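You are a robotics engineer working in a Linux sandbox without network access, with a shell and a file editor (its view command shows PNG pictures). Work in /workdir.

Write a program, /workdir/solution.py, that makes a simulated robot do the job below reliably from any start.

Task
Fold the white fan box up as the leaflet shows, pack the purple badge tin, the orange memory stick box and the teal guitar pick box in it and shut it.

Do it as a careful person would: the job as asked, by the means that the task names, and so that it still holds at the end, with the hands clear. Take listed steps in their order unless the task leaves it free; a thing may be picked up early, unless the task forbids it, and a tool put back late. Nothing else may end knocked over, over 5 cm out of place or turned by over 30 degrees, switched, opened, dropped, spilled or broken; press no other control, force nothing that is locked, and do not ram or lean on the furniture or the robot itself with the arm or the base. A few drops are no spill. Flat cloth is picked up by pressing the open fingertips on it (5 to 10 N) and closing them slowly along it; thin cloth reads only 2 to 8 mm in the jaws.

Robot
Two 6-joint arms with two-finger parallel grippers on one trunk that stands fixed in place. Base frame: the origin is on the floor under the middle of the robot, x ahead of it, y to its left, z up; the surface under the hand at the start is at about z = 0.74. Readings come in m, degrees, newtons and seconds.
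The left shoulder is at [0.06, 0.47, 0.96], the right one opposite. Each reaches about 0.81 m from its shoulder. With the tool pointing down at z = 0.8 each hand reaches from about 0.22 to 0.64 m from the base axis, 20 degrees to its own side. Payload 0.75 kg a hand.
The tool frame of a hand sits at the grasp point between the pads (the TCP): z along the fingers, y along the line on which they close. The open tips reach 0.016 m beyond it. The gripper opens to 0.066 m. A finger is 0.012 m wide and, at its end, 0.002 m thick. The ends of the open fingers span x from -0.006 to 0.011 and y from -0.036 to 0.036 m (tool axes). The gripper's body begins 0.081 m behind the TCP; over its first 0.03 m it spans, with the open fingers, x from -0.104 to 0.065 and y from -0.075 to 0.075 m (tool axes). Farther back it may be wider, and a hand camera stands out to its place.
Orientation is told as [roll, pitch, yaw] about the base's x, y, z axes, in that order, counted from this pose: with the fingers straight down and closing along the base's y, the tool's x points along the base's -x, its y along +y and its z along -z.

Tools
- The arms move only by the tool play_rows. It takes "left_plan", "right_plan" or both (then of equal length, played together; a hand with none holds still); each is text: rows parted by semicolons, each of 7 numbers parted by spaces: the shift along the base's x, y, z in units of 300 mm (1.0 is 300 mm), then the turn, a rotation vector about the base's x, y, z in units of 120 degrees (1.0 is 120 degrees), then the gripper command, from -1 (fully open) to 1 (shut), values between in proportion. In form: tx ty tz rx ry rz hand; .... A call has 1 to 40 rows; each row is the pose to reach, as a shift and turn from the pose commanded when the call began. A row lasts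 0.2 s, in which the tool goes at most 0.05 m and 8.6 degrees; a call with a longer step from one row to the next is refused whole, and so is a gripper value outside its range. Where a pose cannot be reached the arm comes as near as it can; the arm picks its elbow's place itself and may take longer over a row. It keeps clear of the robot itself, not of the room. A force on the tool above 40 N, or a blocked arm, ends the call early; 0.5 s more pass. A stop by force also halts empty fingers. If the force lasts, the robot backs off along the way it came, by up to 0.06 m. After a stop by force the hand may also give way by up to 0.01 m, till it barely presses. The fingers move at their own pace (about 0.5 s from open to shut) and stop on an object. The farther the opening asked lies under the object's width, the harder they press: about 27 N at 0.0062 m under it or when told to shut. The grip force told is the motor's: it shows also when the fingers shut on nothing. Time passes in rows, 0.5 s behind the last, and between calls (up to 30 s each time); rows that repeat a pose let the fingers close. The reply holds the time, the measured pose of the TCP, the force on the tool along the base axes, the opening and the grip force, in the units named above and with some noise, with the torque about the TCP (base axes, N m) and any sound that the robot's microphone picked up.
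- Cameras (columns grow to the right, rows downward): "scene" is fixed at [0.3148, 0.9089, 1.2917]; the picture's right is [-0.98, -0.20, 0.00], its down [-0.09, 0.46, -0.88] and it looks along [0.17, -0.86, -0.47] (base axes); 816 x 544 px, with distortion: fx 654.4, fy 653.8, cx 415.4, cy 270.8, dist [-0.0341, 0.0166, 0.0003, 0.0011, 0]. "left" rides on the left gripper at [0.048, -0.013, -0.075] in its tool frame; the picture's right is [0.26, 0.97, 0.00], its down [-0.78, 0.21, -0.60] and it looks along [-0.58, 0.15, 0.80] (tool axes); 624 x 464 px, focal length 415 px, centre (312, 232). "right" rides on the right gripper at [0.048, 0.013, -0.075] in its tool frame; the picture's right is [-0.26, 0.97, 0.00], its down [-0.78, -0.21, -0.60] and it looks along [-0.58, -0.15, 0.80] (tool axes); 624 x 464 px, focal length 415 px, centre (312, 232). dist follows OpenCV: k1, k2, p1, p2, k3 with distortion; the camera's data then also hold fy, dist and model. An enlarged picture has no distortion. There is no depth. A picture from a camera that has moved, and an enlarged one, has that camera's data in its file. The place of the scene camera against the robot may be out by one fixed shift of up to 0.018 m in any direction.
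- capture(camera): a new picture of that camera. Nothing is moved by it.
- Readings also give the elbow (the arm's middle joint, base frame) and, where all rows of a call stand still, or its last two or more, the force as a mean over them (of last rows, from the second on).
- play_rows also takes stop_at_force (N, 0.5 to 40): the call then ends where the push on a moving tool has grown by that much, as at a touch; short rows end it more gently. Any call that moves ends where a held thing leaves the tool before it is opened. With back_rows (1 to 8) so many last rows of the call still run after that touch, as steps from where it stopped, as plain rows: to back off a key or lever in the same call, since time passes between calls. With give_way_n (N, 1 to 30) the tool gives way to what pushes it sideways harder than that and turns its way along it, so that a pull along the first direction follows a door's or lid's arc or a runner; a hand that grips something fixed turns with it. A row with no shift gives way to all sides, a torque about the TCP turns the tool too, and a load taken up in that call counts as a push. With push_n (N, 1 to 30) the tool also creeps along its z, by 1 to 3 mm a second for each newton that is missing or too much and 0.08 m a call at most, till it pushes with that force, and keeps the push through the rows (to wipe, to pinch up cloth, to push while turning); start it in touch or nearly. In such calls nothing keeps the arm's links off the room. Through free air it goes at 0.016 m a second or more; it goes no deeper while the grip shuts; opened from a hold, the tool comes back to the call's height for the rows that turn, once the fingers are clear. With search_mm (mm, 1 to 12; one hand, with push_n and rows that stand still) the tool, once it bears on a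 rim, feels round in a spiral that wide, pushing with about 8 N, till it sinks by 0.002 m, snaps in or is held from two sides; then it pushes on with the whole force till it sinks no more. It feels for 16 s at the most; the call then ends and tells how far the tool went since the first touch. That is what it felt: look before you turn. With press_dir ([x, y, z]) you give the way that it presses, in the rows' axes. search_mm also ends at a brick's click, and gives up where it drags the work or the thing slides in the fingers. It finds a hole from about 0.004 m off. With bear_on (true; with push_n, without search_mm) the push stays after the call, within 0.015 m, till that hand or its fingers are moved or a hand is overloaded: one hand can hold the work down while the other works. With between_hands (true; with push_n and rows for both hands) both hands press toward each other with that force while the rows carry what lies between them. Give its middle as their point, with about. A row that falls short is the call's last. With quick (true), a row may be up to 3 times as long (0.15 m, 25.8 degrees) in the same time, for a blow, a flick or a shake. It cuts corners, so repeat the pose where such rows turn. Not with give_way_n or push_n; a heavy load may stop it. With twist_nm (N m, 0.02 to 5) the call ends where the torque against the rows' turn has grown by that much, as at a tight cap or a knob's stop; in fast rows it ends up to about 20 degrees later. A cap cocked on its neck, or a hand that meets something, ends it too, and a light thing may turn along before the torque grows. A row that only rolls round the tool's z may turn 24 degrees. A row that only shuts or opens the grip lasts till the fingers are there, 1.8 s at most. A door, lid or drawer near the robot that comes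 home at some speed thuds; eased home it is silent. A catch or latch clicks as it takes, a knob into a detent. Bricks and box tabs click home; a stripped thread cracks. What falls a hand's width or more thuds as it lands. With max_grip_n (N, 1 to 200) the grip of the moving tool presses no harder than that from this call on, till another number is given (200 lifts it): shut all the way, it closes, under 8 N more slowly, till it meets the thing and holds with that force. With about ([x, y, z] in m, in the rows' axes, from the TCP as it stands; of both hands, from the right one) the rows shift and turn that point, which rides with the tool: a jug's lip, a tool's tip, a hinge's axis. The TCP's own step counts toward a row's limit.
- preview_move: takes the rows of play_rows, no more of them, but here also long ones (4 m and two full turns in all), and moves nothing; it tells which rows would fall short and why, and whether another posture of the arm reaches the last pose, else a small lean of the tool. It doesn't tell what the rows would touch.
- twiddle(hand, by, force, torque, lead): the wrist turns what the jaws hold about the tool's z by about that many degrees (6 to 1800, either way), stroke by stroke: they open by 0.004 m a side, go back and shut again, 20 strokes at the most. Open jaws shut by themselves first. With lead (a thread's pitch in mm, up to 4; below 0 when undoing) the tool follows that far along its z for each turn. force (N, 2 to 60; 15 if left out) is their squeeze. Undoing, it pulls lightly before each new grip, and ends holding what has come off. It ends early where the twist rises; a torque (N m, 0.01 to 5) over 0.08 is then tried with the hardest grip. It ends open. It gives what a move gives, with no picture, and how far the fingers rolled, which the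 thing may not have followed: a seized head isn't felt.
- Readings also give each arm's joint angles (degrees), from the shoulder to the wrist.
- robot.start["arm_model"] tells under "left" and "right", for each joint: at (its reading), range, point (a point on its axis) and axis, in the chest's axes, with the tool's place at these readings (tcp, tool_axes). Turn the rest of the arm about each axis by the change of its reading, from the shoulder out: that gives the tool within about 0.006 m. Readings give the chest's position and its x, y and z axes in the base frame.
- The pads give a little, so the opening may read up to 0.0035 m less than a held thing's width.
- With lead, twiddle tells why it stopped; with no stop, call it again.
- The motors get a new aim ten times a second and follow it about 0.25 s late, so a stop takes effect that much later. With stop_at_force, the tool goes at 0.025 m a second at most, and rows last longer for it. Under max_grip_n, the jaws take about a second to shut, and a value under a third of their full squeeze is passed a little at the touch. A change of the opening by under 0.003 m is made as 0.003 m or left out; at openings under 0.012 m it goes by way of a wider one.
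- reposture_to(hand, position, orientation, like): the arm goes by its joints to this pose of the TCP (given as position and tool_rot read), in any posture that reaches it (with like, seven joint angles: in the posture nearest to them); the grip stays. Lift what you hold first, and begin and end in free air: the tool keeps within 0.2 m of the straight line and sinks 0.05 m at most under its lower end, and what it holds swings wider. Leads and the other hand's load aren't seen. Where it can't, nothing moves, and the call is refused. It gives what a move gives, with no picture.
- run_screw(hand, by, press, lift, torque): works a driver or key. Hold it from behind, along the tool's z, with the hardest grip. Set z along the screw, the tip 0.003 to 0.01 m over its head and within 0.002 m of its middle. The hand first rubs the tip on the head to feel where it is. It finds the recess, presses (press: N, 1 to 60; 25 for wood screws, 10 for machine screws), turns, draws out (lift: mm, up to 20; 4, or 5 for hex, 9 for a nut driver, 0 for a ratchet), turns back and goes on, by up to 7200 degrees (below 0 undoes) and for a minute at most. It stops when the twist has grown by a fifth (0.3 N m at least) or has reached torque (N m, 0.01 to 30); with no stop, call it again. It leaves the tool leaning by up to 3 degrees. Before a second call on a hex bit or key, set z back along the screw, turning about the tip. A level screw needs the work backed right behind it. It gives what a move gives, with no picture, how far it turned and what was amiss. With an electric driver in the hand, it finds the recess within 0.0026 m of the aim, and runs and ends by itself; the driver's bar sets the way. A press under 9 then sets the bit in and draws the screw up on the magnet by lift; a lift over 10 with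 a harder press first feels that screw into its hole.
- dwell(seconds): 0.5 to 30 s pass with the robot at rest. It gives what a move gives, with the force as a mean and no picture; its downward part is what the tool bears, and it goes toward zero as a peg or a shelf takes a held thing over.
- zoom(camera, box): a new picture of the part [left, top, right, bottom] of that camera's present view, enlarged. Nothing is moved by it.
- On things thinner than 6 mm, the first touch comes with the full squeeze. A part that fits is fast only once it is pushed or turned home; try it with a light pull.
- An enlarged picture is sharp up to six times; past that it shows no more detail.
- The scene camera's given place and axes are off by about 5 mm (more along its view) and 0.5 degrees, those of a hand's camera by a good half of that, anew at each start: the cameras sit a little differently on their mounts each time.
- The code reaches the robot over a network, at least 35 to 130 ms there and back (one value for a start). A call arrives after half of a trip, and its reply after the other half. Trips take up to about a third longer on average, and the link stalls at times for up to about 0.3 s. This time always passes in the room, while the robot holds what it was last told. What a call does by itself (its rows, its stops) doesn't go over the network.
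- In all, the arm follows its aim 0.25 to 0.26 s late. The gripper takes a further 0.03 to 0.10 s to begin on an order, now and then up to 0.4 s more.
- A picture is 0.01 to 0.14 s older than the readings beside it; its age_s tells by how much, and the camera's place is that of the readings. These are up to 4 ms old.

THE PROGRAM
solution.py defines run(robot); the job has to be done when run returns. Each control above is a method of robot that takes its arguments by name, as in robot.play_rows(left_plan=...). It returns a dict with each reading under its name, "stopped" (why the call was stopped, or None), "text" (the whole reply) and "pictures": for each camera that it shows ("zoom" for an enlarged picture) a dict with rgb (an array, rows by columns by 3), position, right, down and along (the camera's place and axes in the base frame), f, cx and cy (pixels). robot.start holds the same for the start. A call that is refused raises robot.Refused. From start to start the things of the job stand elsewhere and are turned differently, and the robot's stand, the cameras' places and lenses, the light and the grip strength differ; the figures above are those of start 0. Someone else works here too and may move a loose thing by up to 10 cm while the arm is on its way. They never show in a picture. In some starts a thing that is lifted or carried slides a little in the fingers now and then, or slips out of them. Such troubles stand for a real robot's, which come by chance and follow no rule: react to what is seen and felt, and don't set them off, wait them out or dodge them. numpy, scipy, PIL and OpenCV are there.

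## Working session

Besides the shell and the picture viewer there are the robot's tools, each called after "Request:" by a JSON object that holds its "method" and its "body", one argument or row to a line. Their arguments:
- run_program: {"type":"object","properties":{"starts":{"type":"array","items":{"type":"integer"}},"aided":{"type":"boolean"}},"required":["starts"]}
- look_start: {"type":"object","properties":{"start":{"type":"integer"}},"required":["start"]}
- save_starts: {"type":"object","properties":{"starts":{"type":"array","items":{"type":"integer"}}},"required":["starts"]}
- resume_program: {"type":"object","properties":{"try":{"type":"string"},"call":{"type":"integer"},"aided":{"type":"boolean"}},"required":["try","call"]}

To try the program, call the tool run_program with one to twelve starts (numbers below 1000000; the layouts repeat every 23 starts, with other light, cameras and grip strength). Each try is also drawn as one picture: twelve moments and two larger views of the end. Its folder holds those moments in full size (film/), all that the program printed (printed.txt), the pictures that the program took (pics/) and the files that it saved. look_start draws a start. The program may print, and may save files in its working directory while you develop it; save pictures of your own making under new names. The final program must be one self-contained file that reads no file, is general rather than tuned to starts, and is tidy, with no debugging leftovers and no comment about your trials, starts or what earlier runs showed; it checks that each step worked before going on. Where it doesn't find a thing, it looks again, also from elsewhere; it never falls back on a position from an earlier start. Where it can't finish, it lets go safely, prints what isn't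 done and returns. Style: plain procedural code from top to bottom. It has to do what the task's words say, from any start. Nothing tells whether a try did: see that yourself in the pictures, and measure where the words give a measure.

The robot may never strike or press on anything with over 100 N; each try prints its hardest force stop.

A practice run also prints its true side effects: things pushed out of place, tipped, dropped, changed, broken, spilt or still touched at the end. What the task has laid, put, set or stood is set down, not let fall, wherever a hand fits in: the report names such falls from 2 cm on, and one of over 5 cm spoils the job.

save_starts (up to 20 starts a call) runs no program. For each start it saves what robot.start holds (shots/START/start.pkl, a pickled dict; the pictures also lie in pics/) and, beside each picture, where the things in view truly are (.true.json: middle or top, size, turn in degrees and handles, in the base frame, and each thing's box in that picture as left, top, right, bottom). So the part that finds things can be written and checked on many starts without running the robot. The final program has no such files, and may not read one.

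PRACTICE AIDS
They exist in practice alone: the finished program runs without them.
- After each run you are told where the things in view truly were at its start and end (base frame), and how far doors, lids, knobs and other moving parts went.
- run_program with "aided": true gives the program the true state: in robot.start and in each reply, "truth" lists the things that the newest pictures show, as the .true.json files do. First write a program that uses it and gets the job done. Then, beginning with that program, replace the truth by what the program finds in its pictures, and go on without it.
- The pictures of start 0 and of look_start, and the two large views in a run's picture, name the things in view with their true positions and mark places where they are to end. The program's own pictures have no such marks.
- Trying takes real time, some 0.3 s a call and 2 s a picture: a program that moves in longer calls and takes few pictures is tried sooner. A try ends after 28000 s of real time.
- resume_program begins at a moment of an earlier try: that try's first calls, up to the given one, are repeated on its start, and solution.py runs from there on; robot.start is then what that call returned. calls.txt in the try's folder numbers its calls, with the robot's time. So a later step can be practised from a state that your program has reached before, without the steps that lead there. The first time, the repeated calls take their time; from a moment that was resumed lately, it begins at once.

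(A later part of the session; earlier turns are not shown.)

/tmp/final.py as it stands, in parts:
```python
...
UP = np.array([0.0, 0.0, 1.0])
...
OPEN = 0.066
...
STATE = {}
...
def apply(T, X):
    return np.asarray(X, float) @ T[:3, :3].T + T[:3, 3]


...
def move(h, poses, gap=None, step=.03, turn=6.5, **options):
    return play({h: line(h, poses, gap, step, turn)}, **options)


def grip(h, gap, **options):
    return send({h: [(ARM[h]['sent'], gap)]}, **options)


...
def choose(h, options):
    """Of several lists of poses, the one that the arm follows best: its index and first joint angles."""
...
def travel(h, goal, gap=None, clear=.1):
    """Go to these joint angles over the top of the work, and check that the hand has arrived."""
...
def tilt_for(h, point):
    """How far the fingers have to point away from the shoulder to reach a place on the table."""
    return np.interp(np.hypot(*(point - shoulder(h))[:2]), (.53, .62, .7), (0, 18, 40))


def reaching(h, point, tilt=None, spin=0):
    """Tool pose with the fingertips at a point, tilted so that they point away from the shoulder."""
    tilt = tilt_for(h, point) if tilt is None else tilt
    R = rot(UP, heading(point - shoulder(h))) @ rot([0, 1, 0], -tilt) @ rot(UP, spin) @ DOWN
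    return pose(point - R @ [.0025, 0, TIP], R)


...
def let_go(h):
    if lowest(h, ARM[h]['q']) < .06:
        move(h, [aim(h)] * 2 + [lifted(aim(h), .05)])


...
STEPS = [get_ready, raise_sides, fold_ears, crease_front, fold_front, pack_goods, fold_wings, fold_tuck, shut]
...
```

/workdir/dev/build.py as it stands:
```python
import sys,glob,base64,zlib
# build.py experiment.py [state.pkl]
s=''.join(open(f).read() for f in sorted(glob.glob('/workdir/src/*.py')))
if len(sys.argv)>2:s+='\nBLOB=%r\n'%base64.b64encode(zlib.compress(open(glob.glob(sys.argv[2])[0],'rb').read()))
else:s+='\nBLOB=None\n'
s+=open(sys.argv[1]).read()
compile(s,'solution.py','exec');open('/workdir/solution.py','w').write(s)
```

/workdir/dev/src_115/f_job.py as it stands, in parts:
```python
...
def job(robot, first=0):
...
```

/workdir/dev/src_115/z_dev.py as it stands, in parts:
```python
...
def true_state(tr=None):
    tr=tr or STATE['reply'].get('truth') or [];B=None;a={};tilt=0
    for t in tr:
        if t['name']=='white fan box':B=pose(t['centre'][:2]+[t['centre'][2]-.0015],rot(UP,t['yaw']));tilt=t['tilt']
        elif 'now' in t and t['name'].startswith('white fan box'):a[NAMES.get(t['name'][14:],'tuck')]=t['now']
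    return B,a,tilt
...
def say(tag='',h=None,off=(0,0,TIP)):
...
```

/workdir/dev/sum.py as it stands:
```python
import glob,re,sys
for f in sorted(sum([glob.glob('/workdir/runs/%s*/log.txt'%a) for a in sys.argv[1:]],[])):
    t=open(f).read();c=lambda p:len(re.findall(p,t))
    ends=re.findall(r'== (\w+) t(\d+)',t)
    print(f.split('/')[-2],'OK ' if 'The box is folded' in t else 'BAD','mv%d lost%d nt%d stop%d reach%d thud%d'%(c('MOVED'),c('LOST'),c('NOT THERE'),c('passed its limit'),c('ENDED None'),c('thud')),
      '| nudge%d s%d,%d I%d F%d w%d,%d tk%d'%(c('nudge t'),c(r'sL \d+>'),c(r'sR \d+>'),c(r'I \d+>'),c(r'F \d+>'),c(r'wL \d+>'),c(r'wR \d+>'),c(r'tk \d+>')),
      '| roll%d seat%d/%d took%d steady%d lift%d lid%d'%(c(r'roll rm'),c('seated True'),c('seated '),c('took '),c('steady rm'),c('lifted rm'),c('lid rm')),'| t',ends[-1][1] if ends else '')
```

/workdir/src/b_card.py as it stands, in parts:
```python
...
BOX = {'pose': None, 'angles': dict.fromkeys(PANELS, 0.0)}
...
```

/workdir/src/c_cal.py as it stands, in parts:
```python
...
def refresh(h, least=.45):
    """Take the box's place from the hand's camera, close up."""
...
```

```bash
cd /workdir; python3 dev/sum.py 119; for s in 520 504; do echo == $s; sed -n '/== fold_tuck/,$p' runs/119_start$s/log.txt | cut -c1-150; done; grep -B1 'passed its limit' runs/119_start*/log.txt | grep -v 'passed its\|^--' | cut -c10-130
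```

```text
119_start504 OK  mv0 lost0 nt0 stop5 reach0 thud0 | nudge5 s5,4 I3 F2 w3,3 tk2 | roll6 seat1/1 took6 steady1 lift1 lid1 | t 1442
119_start518 OK  mv0 lost0 nt0 stop0 reach0 thud0 | nudge6 s6,7 I3 F3 w2,3 tk3 | roll3 seat1/1 took5 steady1 lift1 lid1 | t 1244
119_start520 OK  mv0 lost0 nt0 stop2 reach0 thud0 | nudge1 s7,4 I3 F3 w3,2 tk2 | roll6 seat1/1 took6 steady1 lift1 lid1 | t 1263
119_start521 OK  mv0 lost0 nt0 stop1 reach0 thud0 | nudge3 s6,7 I3 F2 w3,3 tk3 | roll6 seat1/1 took7 steady1 lift1 lid1 | t 1371
119_start524 OK  mv0 lost0 nt0 stop2 reach0 thud0 | nudge1 s7,7 I3 F3 w3,3 tk3 | roll3 seat1/1 took8 steady1 lift1 lid1 | t 1302
119_start525 OK  mv0 lost0 nt0 stop1 reach0 thud0 | nudge1 s4,7 I4 F3 w2,3 tk3 | roll3 seat1/1 took6 steady1 lift1 lid1 | t 1275
119_start528 OK  mv1 lost0 nt0 stop1 reach0 thud0 | nudge1 s5,5 I2 F3 w2,3 tk3 | roll6 seat1/1 took7 steady1 lift1 lid1 | t 1296
119_start530 OK  mv0 lost0 nt0 stop5 reach0 thud0 | nudge1 s6,5 I3 F3 w3,3 tk3 | roll3 seat1/1 took7 steady1 lift1 lid1 | t 1242
119_start532 OK  mv1 lost0 nt0 stop4 reach0 thud0 | nudge1 s6,7 I2 F3 w3,3 tk2 | roll3 seat1/1 took7 steady1 lift1 lid1 | t 1257
== 520
== fold_tuck t1151
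SAVED t8 call 650
r0.79/3 steady rm6 z48.8 sh[-3 -1] t1168 | tip [-30 -67 46] err [1 2 2] F [1 -6 17] gap 9/5N
r1.00/0 lifted rm21 gap 36 t1178 | tip [41 82 183] err [-1 2 -0] F [-8 5 2] gap 2/31N
  mt 0.54/2 0.54/2 0.55/2 sv 0.70 [134.] B=25
  lk 230 first -51 last 230 B=27 Lid=5
SAVED sL call 666
lid rm18 side 1 t1203 | tip [-21 34 82] err [1 5 -1] F [7 3 -3] gap 62/0N
off t1206 | tip [-30 -79 32] err [0 -1 -4] F [1 -8 3] gap 0/24N
lid -2.0 t1207 | tip [-23 22 71] err [-1 1 -2] F [-3 -0 5] gap 62/1N
at tuck t1210 | tip [-29 -79 99] err [2 -2 -5] F [-0 -9 1] gap 0/24N
turned t1212 | tip [-30 -52 80] err [0 -0 -3] F [1 -12 1] gap 0/24N
sq t1216 | tip [-23 15 60] err [-0 0 2] F [-1 5 4] gap 62/0N
in t1222 | tip [-29 -58 54] err [1 1 -1] F [0 3 -0] gap 0/24N
-6.5 t1222 | tip [-22 15 60] err [1 1 2] F [-1 2 4] gap 62/0N
out t1224 | tip [-22 15 60] err [1 1 2] F [-1 1 3] gap 62/0N
down t1226 | tip [-24 14 48] err [-1 2 -3] F [-5 1 4] gap 62/1N
  mt 0.68/7 0.63/8 0.21/35 0.68/8 0.10/25  lk 28 first 13 last -29 B=85 Lid=81 tk=99
pressed t1259 | tip [-3 -38 49] err [-3 2 1] F [-5 3 19] gap 49/0N
  mt 0.67/1 0.63/1 0.03/150 0.69/1 0.11/23  lk 60 first 60 last -49 B=89 Lid=90 tk=90
== shut t1263
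SAVED t9 call 693
The box is folded, packed and shut.
SAVED state call 699
== 504
== fold_tuck t1332
SAVED t8 call 725
r0.84/2 steady rm13 z46.9 sh[-2 -0] t1348 | tip [-28 -68 44] err [2 -0 -0] F [1 -11 15] gap 9/3N
r1.00/1 lifted rm22 gap 33 t1359 | tip [41 84 183] err [-1 4 0] F [-12 6 5] gap 2/33N
  mt 0.70/6 0.72/6 0.05/178 sv 0.77 [136.] B=27
  lk 222 first -55 last 222 B=27 Lid=5
SAVED sL call 741
lid rm18 side 1 t1384 | tip [-21 37 81] err [1 9 -1] F [7 3 -4] gap 62/0N
off t1387 | tip [-30 -80 32] err [-0 -4 -4] F [-0 -12 4] gap 0/26N
lid -2.0 t1389 | tip [-23 24 71] err [-0 3 -2] F [-2 -0 5] gap 62/1N
at tuck t1391 | tip [-31 -78 98] err [-1 -3 -5] F [0 -10 1] gap 0/26N
turned t1394 | tip [-30 -52 80] err [-0 -1 -2] F [-1 -14 3] gap 0/26N
sq t1398 | tip [-22 17 61] err [0 3 2] F [-2 6 5] gap 62/0N
in t1404 | tip [-28 -59 53] err [1 -1 -2] F [1 7 1] gap 0/25N
-7.3 t1404 | tip [-20 17 61] err [2 2 2] F [-4 3 7] gap 62/0N
out t1406 | tip [-20 16 60] err [2 1 2] F [-2 1 5] gap 62/0N
down t1408 | tip [-23 14 48] err [-0 2 -3] F [-3 1 3] gap 62/1N
  mt 0.71/2 0.67/10 0.22/17 0.69/10 0.06/35  lk 51 first 51 last -32 B=89 Lid=90 tk=90
pressed t1437 | tip [-4 -39 45] err [-4 1 -3] F [-4 1 13] gap 50/0N
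  mt 0.65/4 0.72/9 0.02/153 0.64/8 0.08/37  lk 38 first 38 last -55 B=89 Lid=90 tk=90
== shut t1442
SAVED t9 call 768
The box is folded, packed and shut.
SAVED state call 774
start504/log.txt-  mt 0.81/3 sv 0.85 [128.] sL=67
start504/log.txt-  mt 0.83/4 sv 0.88 [156.] sL=77
start504/log.txt-SAVED t3 call 338
start504/log.txt-  mt 0.78/3 sv 0.76 [62.] I=42
start504/log.txt-roll rm25 t824 | tip [-36 -61 53] err [2 -8 12] F [8 -5 27] gap 22/5N
start520/log.txt-  mt 0.86/3 sv 0.87 [160.] sL=28
start520/log.txt-roll rm25 t672 | tip [-37 -59 51] err [0 -6 9] F [7 -4 24] gap 22/5N
start521/log.txt-roll rm25 t760 | tip [-35 -63 50] err [2 -10 9] F [8 -6 24] gap 22/5N
start524/log.txt-r0.88/1 r0.98/1 sL 81>165 rm25 an42 (47/0) t218 | tip [-56 2 7] err [-12 -0 5] F [-8 -11 30] gap 14/12N
start524/log.txt-r0.98/2 r0.98/0 I 12>68 rm25 an19 (60/9) t577 | tip [-1 -105 4] err [2 -3 1] F [9 -4 31] gap 51/7N
start525/log.txt-r0.95/1 r0.98/0 sR 84>165 rm25 an42 (46/0) t328 | tip [55 3 9] err [10 1 5] F [7 -10 29] gap 11/11N
start528/log.txt-roll rm24 t662 | tip [-37 -59 52] err [1 -6 11] F [7 -5 25] gap 22/6N
start530/log.txt-r1.00/1 r1.00/0 sL 0>55 rm25 an13 (57/9) t125 | tip [-78 -0 5] err [-4 -3 1] F [-5 -11 33] gap 51/8N
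start530/log.txt-r0.91/0 r1.00/1 sL 82>165 rm25 an42 (46/0) t210 | tip [-54 3 8] err [-10 1 5] F [-8 -10 32] gap 14/12N
start530/log.txt-r0.98/1 r0.98/0 I 0>57 rm25 an15 (58/9) t510 | tip [-0 -108 4] err [2 -2 1] F [10 -5 31] gap 52/8N
start530/log.txt-r0.96/5 r0.98/1 I 16>77 rm25 an23 (63/9) t538 | tip [0 -101 4] err [3 -3 1] F [11 -5 30] gap 51/8N
start530/log.txt-r0.97/2 r0.82/1 F 3>49 rm25 an7 (57/9) t604 | tip [-0 -66 5] err [2 -2 0] F [11 -5 32] gap 51/8N
start532/log.txt-r0.99/0 r0.95/0 sR 19>74 rm25 an19 (60/10) t250 | tip [70 1 5] err [0 -2 1] F [4 -10 28] gap 47/8N
start532/log.txt-r0.98/1 r0.97/0 sR 71>165 rm23 an42 (49/0) t299 | tip [54 2 9] err [10 -0 6] F [7 -12 33] gap 13/12N
start532/log.txt-r0.97/2 r0.74/2 F 3>49 rm25 an4 (54/10) t622 | tip [-0 -67 4] err [2 -0 1] F [12 -4 33] gap 50/10N
start532/log.txt-m0.8 badge [434. -21. 749.]
```

View /workdir/dev/leaf.png

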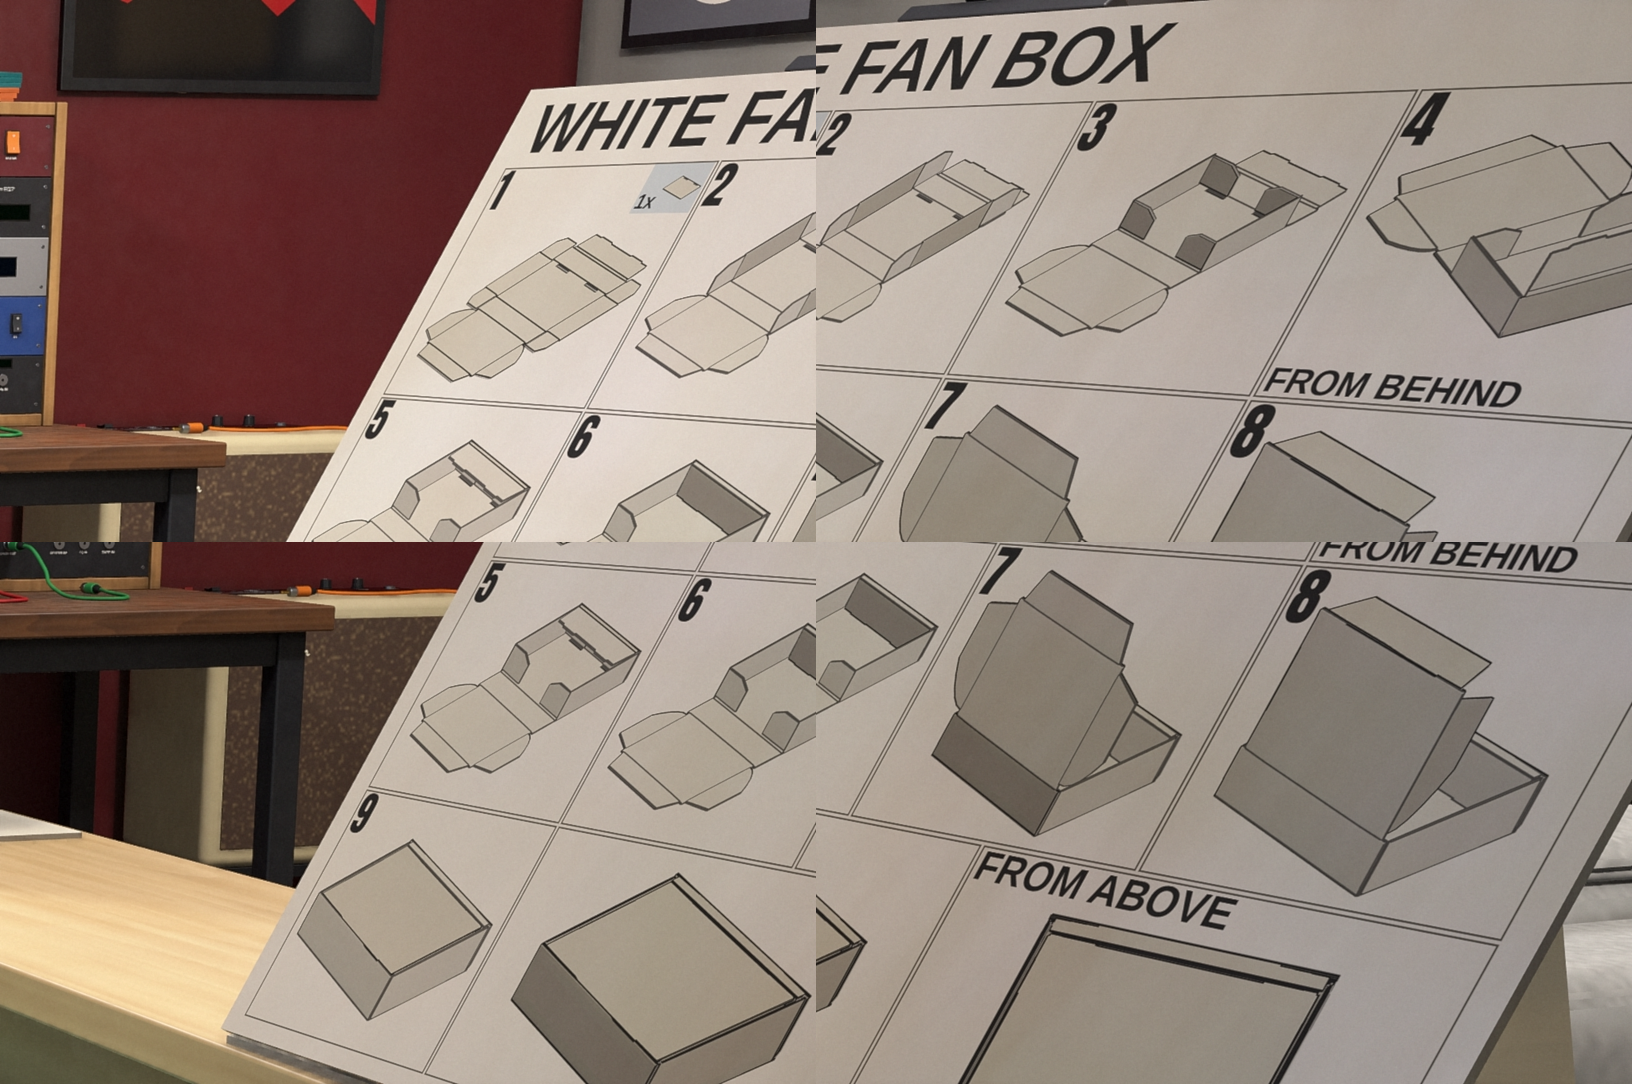

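View /workdir/runs/119_start532/film.png

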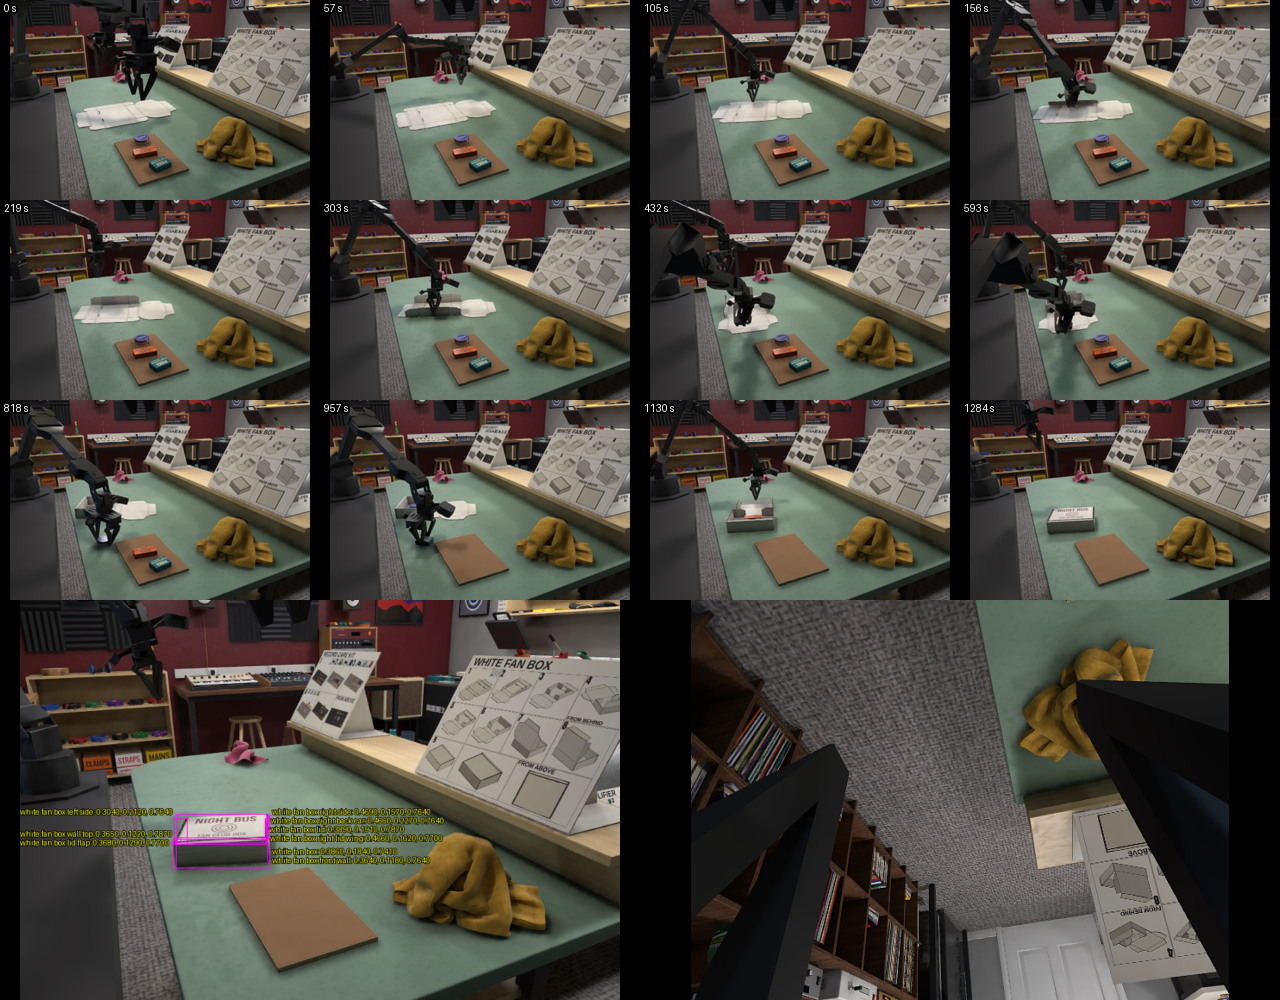

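```bash
cd /workdir; grep -H 'SAVED t4' runs/119_start532/log.txt; cat > dev/m2.py <<'E'
def seat_tabs():
    def at(z, spin):
        point = apply(BOX['pose'], [.06, -.064, z])
        return reaching('right', point, tilt_for('right', point) + 3, spin)
    i, q = choose('right', [[at(.11, spin), at(.045, spin)] for spin in (90, -90)])
    spin = (90, -90)[i]
    travel('right', q, OPEN)
    with suppress(Moved):
        refresh('right', .3)
    move('right', [at(z, spin) for z in (.1, .1, .1, .062, .056, .053)], 0, step=.012)
    move('right', [at(.051, spin)] * 4, push=-6 * UP)
    def s(t):
        B,a,_=true_state();print(t,'F %.1f T %.1f I %.1f'%(a['front'],a['top'],a['inner']),end=' ');say('','right')
    s('6')
    for p in (17,17,17,22,22,27,27):
        move('right', [at(.0485, spin)] * 4, push=-p * UP);
        for gap in (.013, 0):
            grip('left', gap)
        s(str(p))
        if p>17 or STATE['clicked']:
            move('right', [at(.0485, spin)] * 4, push=-3 * UP);s('  eased')
    let_go('right');s('off')
    return True
def main(robot):
    STATE['tail']=40
    del STEPS[5:]
    job(robot,4)
E
python3 dev/build.py dev/m2.py runs/119_start532/t4.pkl
```

```text
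runs/119_start532/log.txt:SAVED t4 call 380
```

Request:
{"method": "resume_program", "body": {
  "try": "119_start532",
  "call": 380,
  "aided": true
}}

```text
start 532: the program ran to its end; ended at 774 s after 55 calls; force stops 3, the hardest at 44 N; side effects: none; picture: runs/120_start532/film.png
truly, at the start (base frame, m): white fan box middle [0.421, 0.29, 0.741], turned -91.0 degrees; purple badge tin middle [0.438, -0.018, 0.758], turned -167.0 degrees; white fan box inside top [0.422, 0.29, 0.743], turned -91.0 degrees; orange memory stick box middle [0.42, -0.096, 0.757], turned 174.0 degrees; teal guitar pick box middle [0.437, -0.174, 0.757], turned -170.0 degrees; brown goods board middle [0.43, -0.096, 0.744], turned -179.0 degrees; white fan box right side middle [0.419, 0.18, 0.741], turned to 0.0 degrees (shut 90.0, open 0.0); white fan box right front ear middle [0.324, 0.182, 0.741], turned to -0.0 degrees (shut 90.0, open 0.0); white fan box front wall middle [0.329, 0.291, 0.741], turned to -0.0 degrees (shut 90.0, open 0.0); white fan box wall top middle [0.303, 0.292, 0.741], turned to -0.0 degrees (shut 90.0, open 0.0); white fan box right back ear middle [0.51, 0.179, 0.741], turned to 0.0 degrees (shut 90.0, open 0.0); white fan box inner wall middle [0.277, 0.292, 0.741], turned to 0.0 degrees (shut 90.0, open 0.0); white fan box back wall middle [0.512, 0.288, 0.741], turned to -0.0 degrees (shut 90.0, open 0.0); white fan box left side middle [0.423, 0.399, 0.741], turned to 0.0 degrees (shut 90.0, open 0.0); white fan box left front ear middle [0.328, 0.4, 0.741], turned to -0.0 degrees (shut 90.0, open 0.0); white fan box right lid wing middle [0.6, 0.187, 0.741], turned to 0.0 degrees (shut 90.0, open 0.0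)
truly, at the end (base frame, m): white fan box middle [0.351, 0.369, 0.742], turned -111.0 degrees; purple badge tin middle [0.438, -0.018, 0.758], turned -167.0 degrees; white fan box inside top [0.353, 0.368, 0.743], turned -111.0 degrees; orange memory stick box middle [0.42, -0.096, 0.757], turned 174.0 degrees; teal guitar pick box middle [0.437, -0.174, 0.757], turned -170.0 degrees; white fan box wall top middle [0.289, 0.393, 0.787], turned to 87.6 degrees (shut 90.0, open 0.0); white fan box right front ear middle [0.269, 0.338, 0.764], turned to 89.6 degrees (shut 90.0, open 0.0); white fan box inner wall middle [0.293, 0.391, 0.765], turned to 91.5 degrees (shut 90.0, open 0.0); white fan box front wall middle [0.286, 0.394, 0.764], turned to 89.3 degrees (shut 90.0, open 0.0); white fan box right side middle [0.32, 0.288, 0.764], turned to 89.3 degrees (shut 90.0, open 0.0); white fan box right back ear middle [0.393, 0.287, 0.764], turned to 83.5 degrees (shut 90.0, open 0.0); white fan box left side middle [0.382, 0.45, 0.764], turned to 89.3 degrees (shut 90.0, open 0.0); white fan box left back ear middle [0.438, 0.401, 0.764], turned to 82.5 degrees (shut 90.0, open 0.0); white fan box back wall middle [0.437, 0.336, 0.742], turned to -0.0 degrees (shut 90.0, open 0.0); white fan box lid middle [0.517, 0.305, 0.741], turned to 0.0 degrees (shut 90.0, open 0.0); white fan box right lid wing middle [0.484, 0.211, 0.742], turned to 0.2 degrees (shut 90.0, open 0.0)
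truly, parts that move: white fan box right side turns from 90 (shut) to 0 (open) degrees: 0 at the start, 0 to 149.9 on the way, 89.3 at the end; white fan box right front ear turns from 90 (shut) to 0 (open) degrees: -0 at the start, -30.1 to 156.9 on the way, 89.6 at the end; white fan box front wall turns from 90 (shut) to 0 (open) degrees: -0 at the start, -0.1 to 91.1 on the way, 89.3 at the end; white fan box wall top turns from 90 (shut) to 0 (open) degrees: -0 at the start, -0 to 90.6 on the way, 87.6 at the end; white fan box right back ear turns from 90 (shut) to 0 (open) degrees: 0 at the start, -30.4 to 156.8 on the way, 83.5 at the end; white fan box inner wall turns from 90 (shut) to 0 (open) degrees: 0 at the start, 0 to 120.9 on the way, 91.5 at the end; white fan box back wall turns from 90 (shut) to 0 (open) degrees: -0 at the start, -0.5 to 0.5 on the way, -0 at the end; white fan box left side turns from 90 (shut) to 0 (open) degrees: 0 at the start, 0 to 150.3 on the way, 89.3 at the end
r0.85/2 roll rm25 t687 feL=94 feR=93 F=91 T=34 @[-1 -4] | tip [-37 -61 55] err [1 -1 -0] F [-7 -6 0] gap 23/0N
roll rm25 t689 feL=96 feR=97 F=91 T=46 I=57 @[-1 -4] | tip [-37 -59 51] err [0 -5 10] F [4 -5 21] gap 22/5N
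roll rm25 t691 sL=87 feL=92 feR=92 F=90 T=56 I=101 @[-2 -3] | tip [-39 -48 18] err [-1 -0 -0] F [-3 -1 6] gap 23/3N
shut t694 sL=88 feL=90 feR=90 F=91 T=58 I=121 @[-1 -4] | tip [-38 -62 19] err [-0 -1 -0] F [-2 -0 -1] gap 8/25N
hauled t707 @[-4 3] | tip [-38 -66 19] err [-1 -1 -1] F [-4 -4 3] gap 8/25N
r0.79/2 6 F 90.6 T 60.2 I 119.3  t716 @[-5 2] | tip [61 -61 51] err [0 1 0] F [-0 -0 14] gap 0/18N
17 F 90.4 T 72.1 I 108.1  t719 T=72 I=108 @[-5 2] | tip [62 -61 50] err [1 1 1] F [1 -0 25] gap 0/18N
TEXT heard: click, click
17 F 89.7 T 84.9 I 95.6  t723 T=85 I=96 @[-5 2] | tip [62 -61 49] err [1 0 0] F [0 0 25] gap 0/18N
  eased F 90.4 T 84.9 I 95.7  t724 T=85 I=96 @[-5 2] | tip [62 -61 49] err [1 1 0] F [10 -5 11] gap 0/18N
17 F 90.5 T 85.4 I 95.2  t728 T=85 I=95 @[-4 3] | tip [62 -61 48] err [0 1 -0] F [2 -0 25] gap 0/18N
  eased F 90.5 T 85.4 I 95.2  t729 T=85 I=95 @[-4 3] | tip [62 -60 49] err [1 1 0] F [10 -4 12] gap 0/18N
22 F 90.2 T 87.7 I 93.0  t733 T=88 I=93 @[-4 2] | tip [62 -61 48] err [1 1 -0] F [1 -0 30] gap 0/18N
  eased F 90.4 T 87.7 I 93.0  t734 T=88 I=93 @[-4 2] | tip [61 -60 48] err [0 2 -0] F [6 -2 11] gap 0/18N
22 F 90.3 T 88.4 I 92.3  t738 T=88 I=92 @[-4 2] | tip [61 -61 48] err [-0 1 -1] F [-5 2 30] gap 0/18N
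  eased F 90.5 T 88.4 I 92.3  t740 T=88 I=92 @[-4 2] | tip [61 -60 49] err [0 2 0] F [12 -4 11] gap 0/18N
27 F 90.2 T 89.7 I 90.9  t743 T=90 I=91 @[-4 2] | tip [61 -61 47] err [-0 0 -1] F [-7 4 36] gap 0/18N
  eased F 90.5 T 89.6 I 91.0  t745 T=90 I=91 @[-4 2] | tip [61 -60 48] err [0 1 -0] F [10 -4 10] gap 0/19N
27 F 89.7 T 90.6 I 90.1  t748 T=91 I=90 @[-4 2] | tip [61 -61 48] err [0 0 -1] F [3 -1 37] gap 0/18N
  eased F 90.2 T 90.3 I 90.3  t750 T=90 I=90 @[-4 2] | tip [61 -60 48] err [-0 1 -0] F [-1 0 8] gap 0/18N
off F 90.4 T 90.2 I 90.4  t751 T=90 I=90 @[-4 2] | tip [63 -61 92] err [2 1 -6] F [1 0 -4] gap 0/18N
hauled t759 T=90 I=91 @[-4 1] TILT 1 | tip [-39 -65 20] err [1 -1 0] F [-0 6 -3] gap 8/25N
  mt 0.73/1 sv 0.72 []  |pe 4 -1 -0.1
== fold_front t764 box 351 369 -111 sL=89 sR=89 feL=90 feR=90 beL=82 beR=84 F=89 T=88 I=92
SAVED t5 call 429
The box is folded, packed and shut.
```

```bash
cd /workdir; ls; cat dev/m2.py; grep -n "def seat_tabs" -A60 src/d_fold.py
```

```text
dev
pics
runs
shots
solution.py
src
start0
def seat_tabs():
    def at(z, spin):
        point = apply(BOX['pose'], [.06, -.064, z])
        return reaching('right', point, tilt_for('right', point) + 3, spin)
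    i, q = choose('right', [[at(.11, spin), at(.045, spin)] for spin in (90, -90)])
    spin = (90, -90)[i]
    travel('right', q, OPEN)
    with suppress(Moved):
        refresh('right', .3)
    move('right', [at(z, spin) for z in (.1, .1, .1, .062, .056, .053)], 0, step=.012)
    move('right', [at(.051, spin)] * 4, push=-6 * UP)
    def s(t):
        B,a,_=true_state();print(t,'F %.1f T %.1f I %.1f'%(a['front'],a['top'],a['inner']),end=' ');say('','right')
    s('6')
    for p in (17,17,17,22,22,27,27):
        move('right', [at(.0485, spin)] * 4, push=-p * UP);
        for gap in (.013, 0):
            grip('left', gap)
        s(str(p))
        if p>17 or STATE['clicked']:
            move('right', [at(.0485, spin)] * 4, push=-3 * UP);s('  eased')
    let_go('right');s('off')
    return True
def main(robot):
    STATE['tail']=40
    del STEPS[5:]
    job(robot,4)
318:def seat_tabs():
319-    """The right hand presses on top of the double wall while the left eases and tightens its clamp, till the tabs
320-    click into their slots. False if they do not."""
321-    def at(z, spin):
322-        point = apply(BOX['pose'], [.06, -.064, z])
323-        return reaching('right', point, tilt_for('right', point) + 3, spin)
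324-    i, q = choose('right', [[at(.11, spin), at(.045, spin)] for spin in (90, -90)])
325-    spin = (90, -90)[i]
326-    travel('right', q, OPEN)
327-    with suppress(Moved):
328-        refresh('right', .3)
329-    move('right', [at(z, spin) for z in (.1, .1, .1, .062, .056, .053)], 0, step=.012)
330-    move('right', [at(.051, spin)] * 4, push=-6 * UP)
331-    move('right', [at(.0485, spin)] * 4, push=-17 * UP)
332-    say('top rm%.0f gap %.0f' % (STATE['room'], 1000 * body_gap(joints('left'), joints('right'))), 'right')  # DEV
333-    height, seated = tool('right')[2, 3], STATE['clicked']
334-    for _ in range(6):
335-        last = seated
336-        for gap in (.013, 0):
337-            grip('left', gap)
338-            seated |= STATE['clicked'] or height - tool('right')[2, 3] > .002
339-            print('%.1f' % (1000 * (height - tool('right')[2, 3])), end=' ')  # DEV
340-        if last:
341-            break
342-    say('seated %s' % seated, 'right')  # DEV
343-    let_go('right')
344-    return seated
345-
346-
347-def bend_strip(h, anchor=.003):
348-    """Crease the narrow strip on top of the front wall: one fingertip stands in its crease, the other turns it up."""
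349-    reach, height = roof_point(0, BOX['angles']['top'], BOX['angles']['inner'], .0433) - [.045, 0]
350-    wide = min(reach + anchor + .012, OPEN)
351-    frame = crease_frame('top')
352-    stages = (height + .015, 0, wide), (0, 0, wide), (0, 45, .003)
353-    i, q = choose(h, [[frame @ across(-anchor, z, lean, gap, side) for z, lean, gap in stages] for side in (1, -1)])
354-    side = (1, -1)[i]
355-    tip = lambda: (0, -side * opening(h) / 2, TIP)  # DEV
356-    travel(h, q, wide)
357-    refresh(h)
358-    follow(h, crease_frame('top'), [(across(-anchor - .002, .01, 0, wide, side), wide)])
359-    refresh(h)
360-    frame = crease_frame('top')
361-    push = -13 * UP - 5 * frame[:3, 0]
362-    follow(h, frame, [(across(-anchor, z, 0, wide, side), wide) for z in (.008, .004, THICK, THICK)], push=-8 * UP)
363-    closing = np.r_[np.linspace(wide, .012, 12), .012]
364-    follow(h, frame, [(across(-anchor, THICK, 0, gap, side), gap - .003) for gap in closing], push=push, max_grip_n=18)
365-    for leans in ((0, 5, 10), (15, 20, 25, 30), (35, 40, 45, 45)):
366-        way = [(across(-anchor, THICK, lean, np.interp(lean, (0, 45), (.011, .005)), side), 0) for lean in leans]
367-        follow(h, frame, way, push=push, max_grip_n=18 if leans[0] < 10 else 200)
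368-    say('strip rm%.0f' % STATE['room'], h, tip())  # DEV
369-    easing = (45, .008), (45, .008), (38, .014), (30, .02), (20, .026), (10, .032), (5, .036)
370-    follow(h, frame, [(across(-anchor - .001, THICK, lean, gap, side), gap) for lean, gap in easing],
371-           push=-4 * UP, despite='stopped')
372-    move(h, [aim(h)] * 2 + [aim(h) @ pose([0, 0, -.07])])
373-
374-
375-def from_front(x, z, gap=0):
376-    """In the back crease's frame: the right hand's pose with its upper fingertip at x, z, and its opening."""
377-    return across(x, z, 38, gap, -1, 1), gap
378-
```

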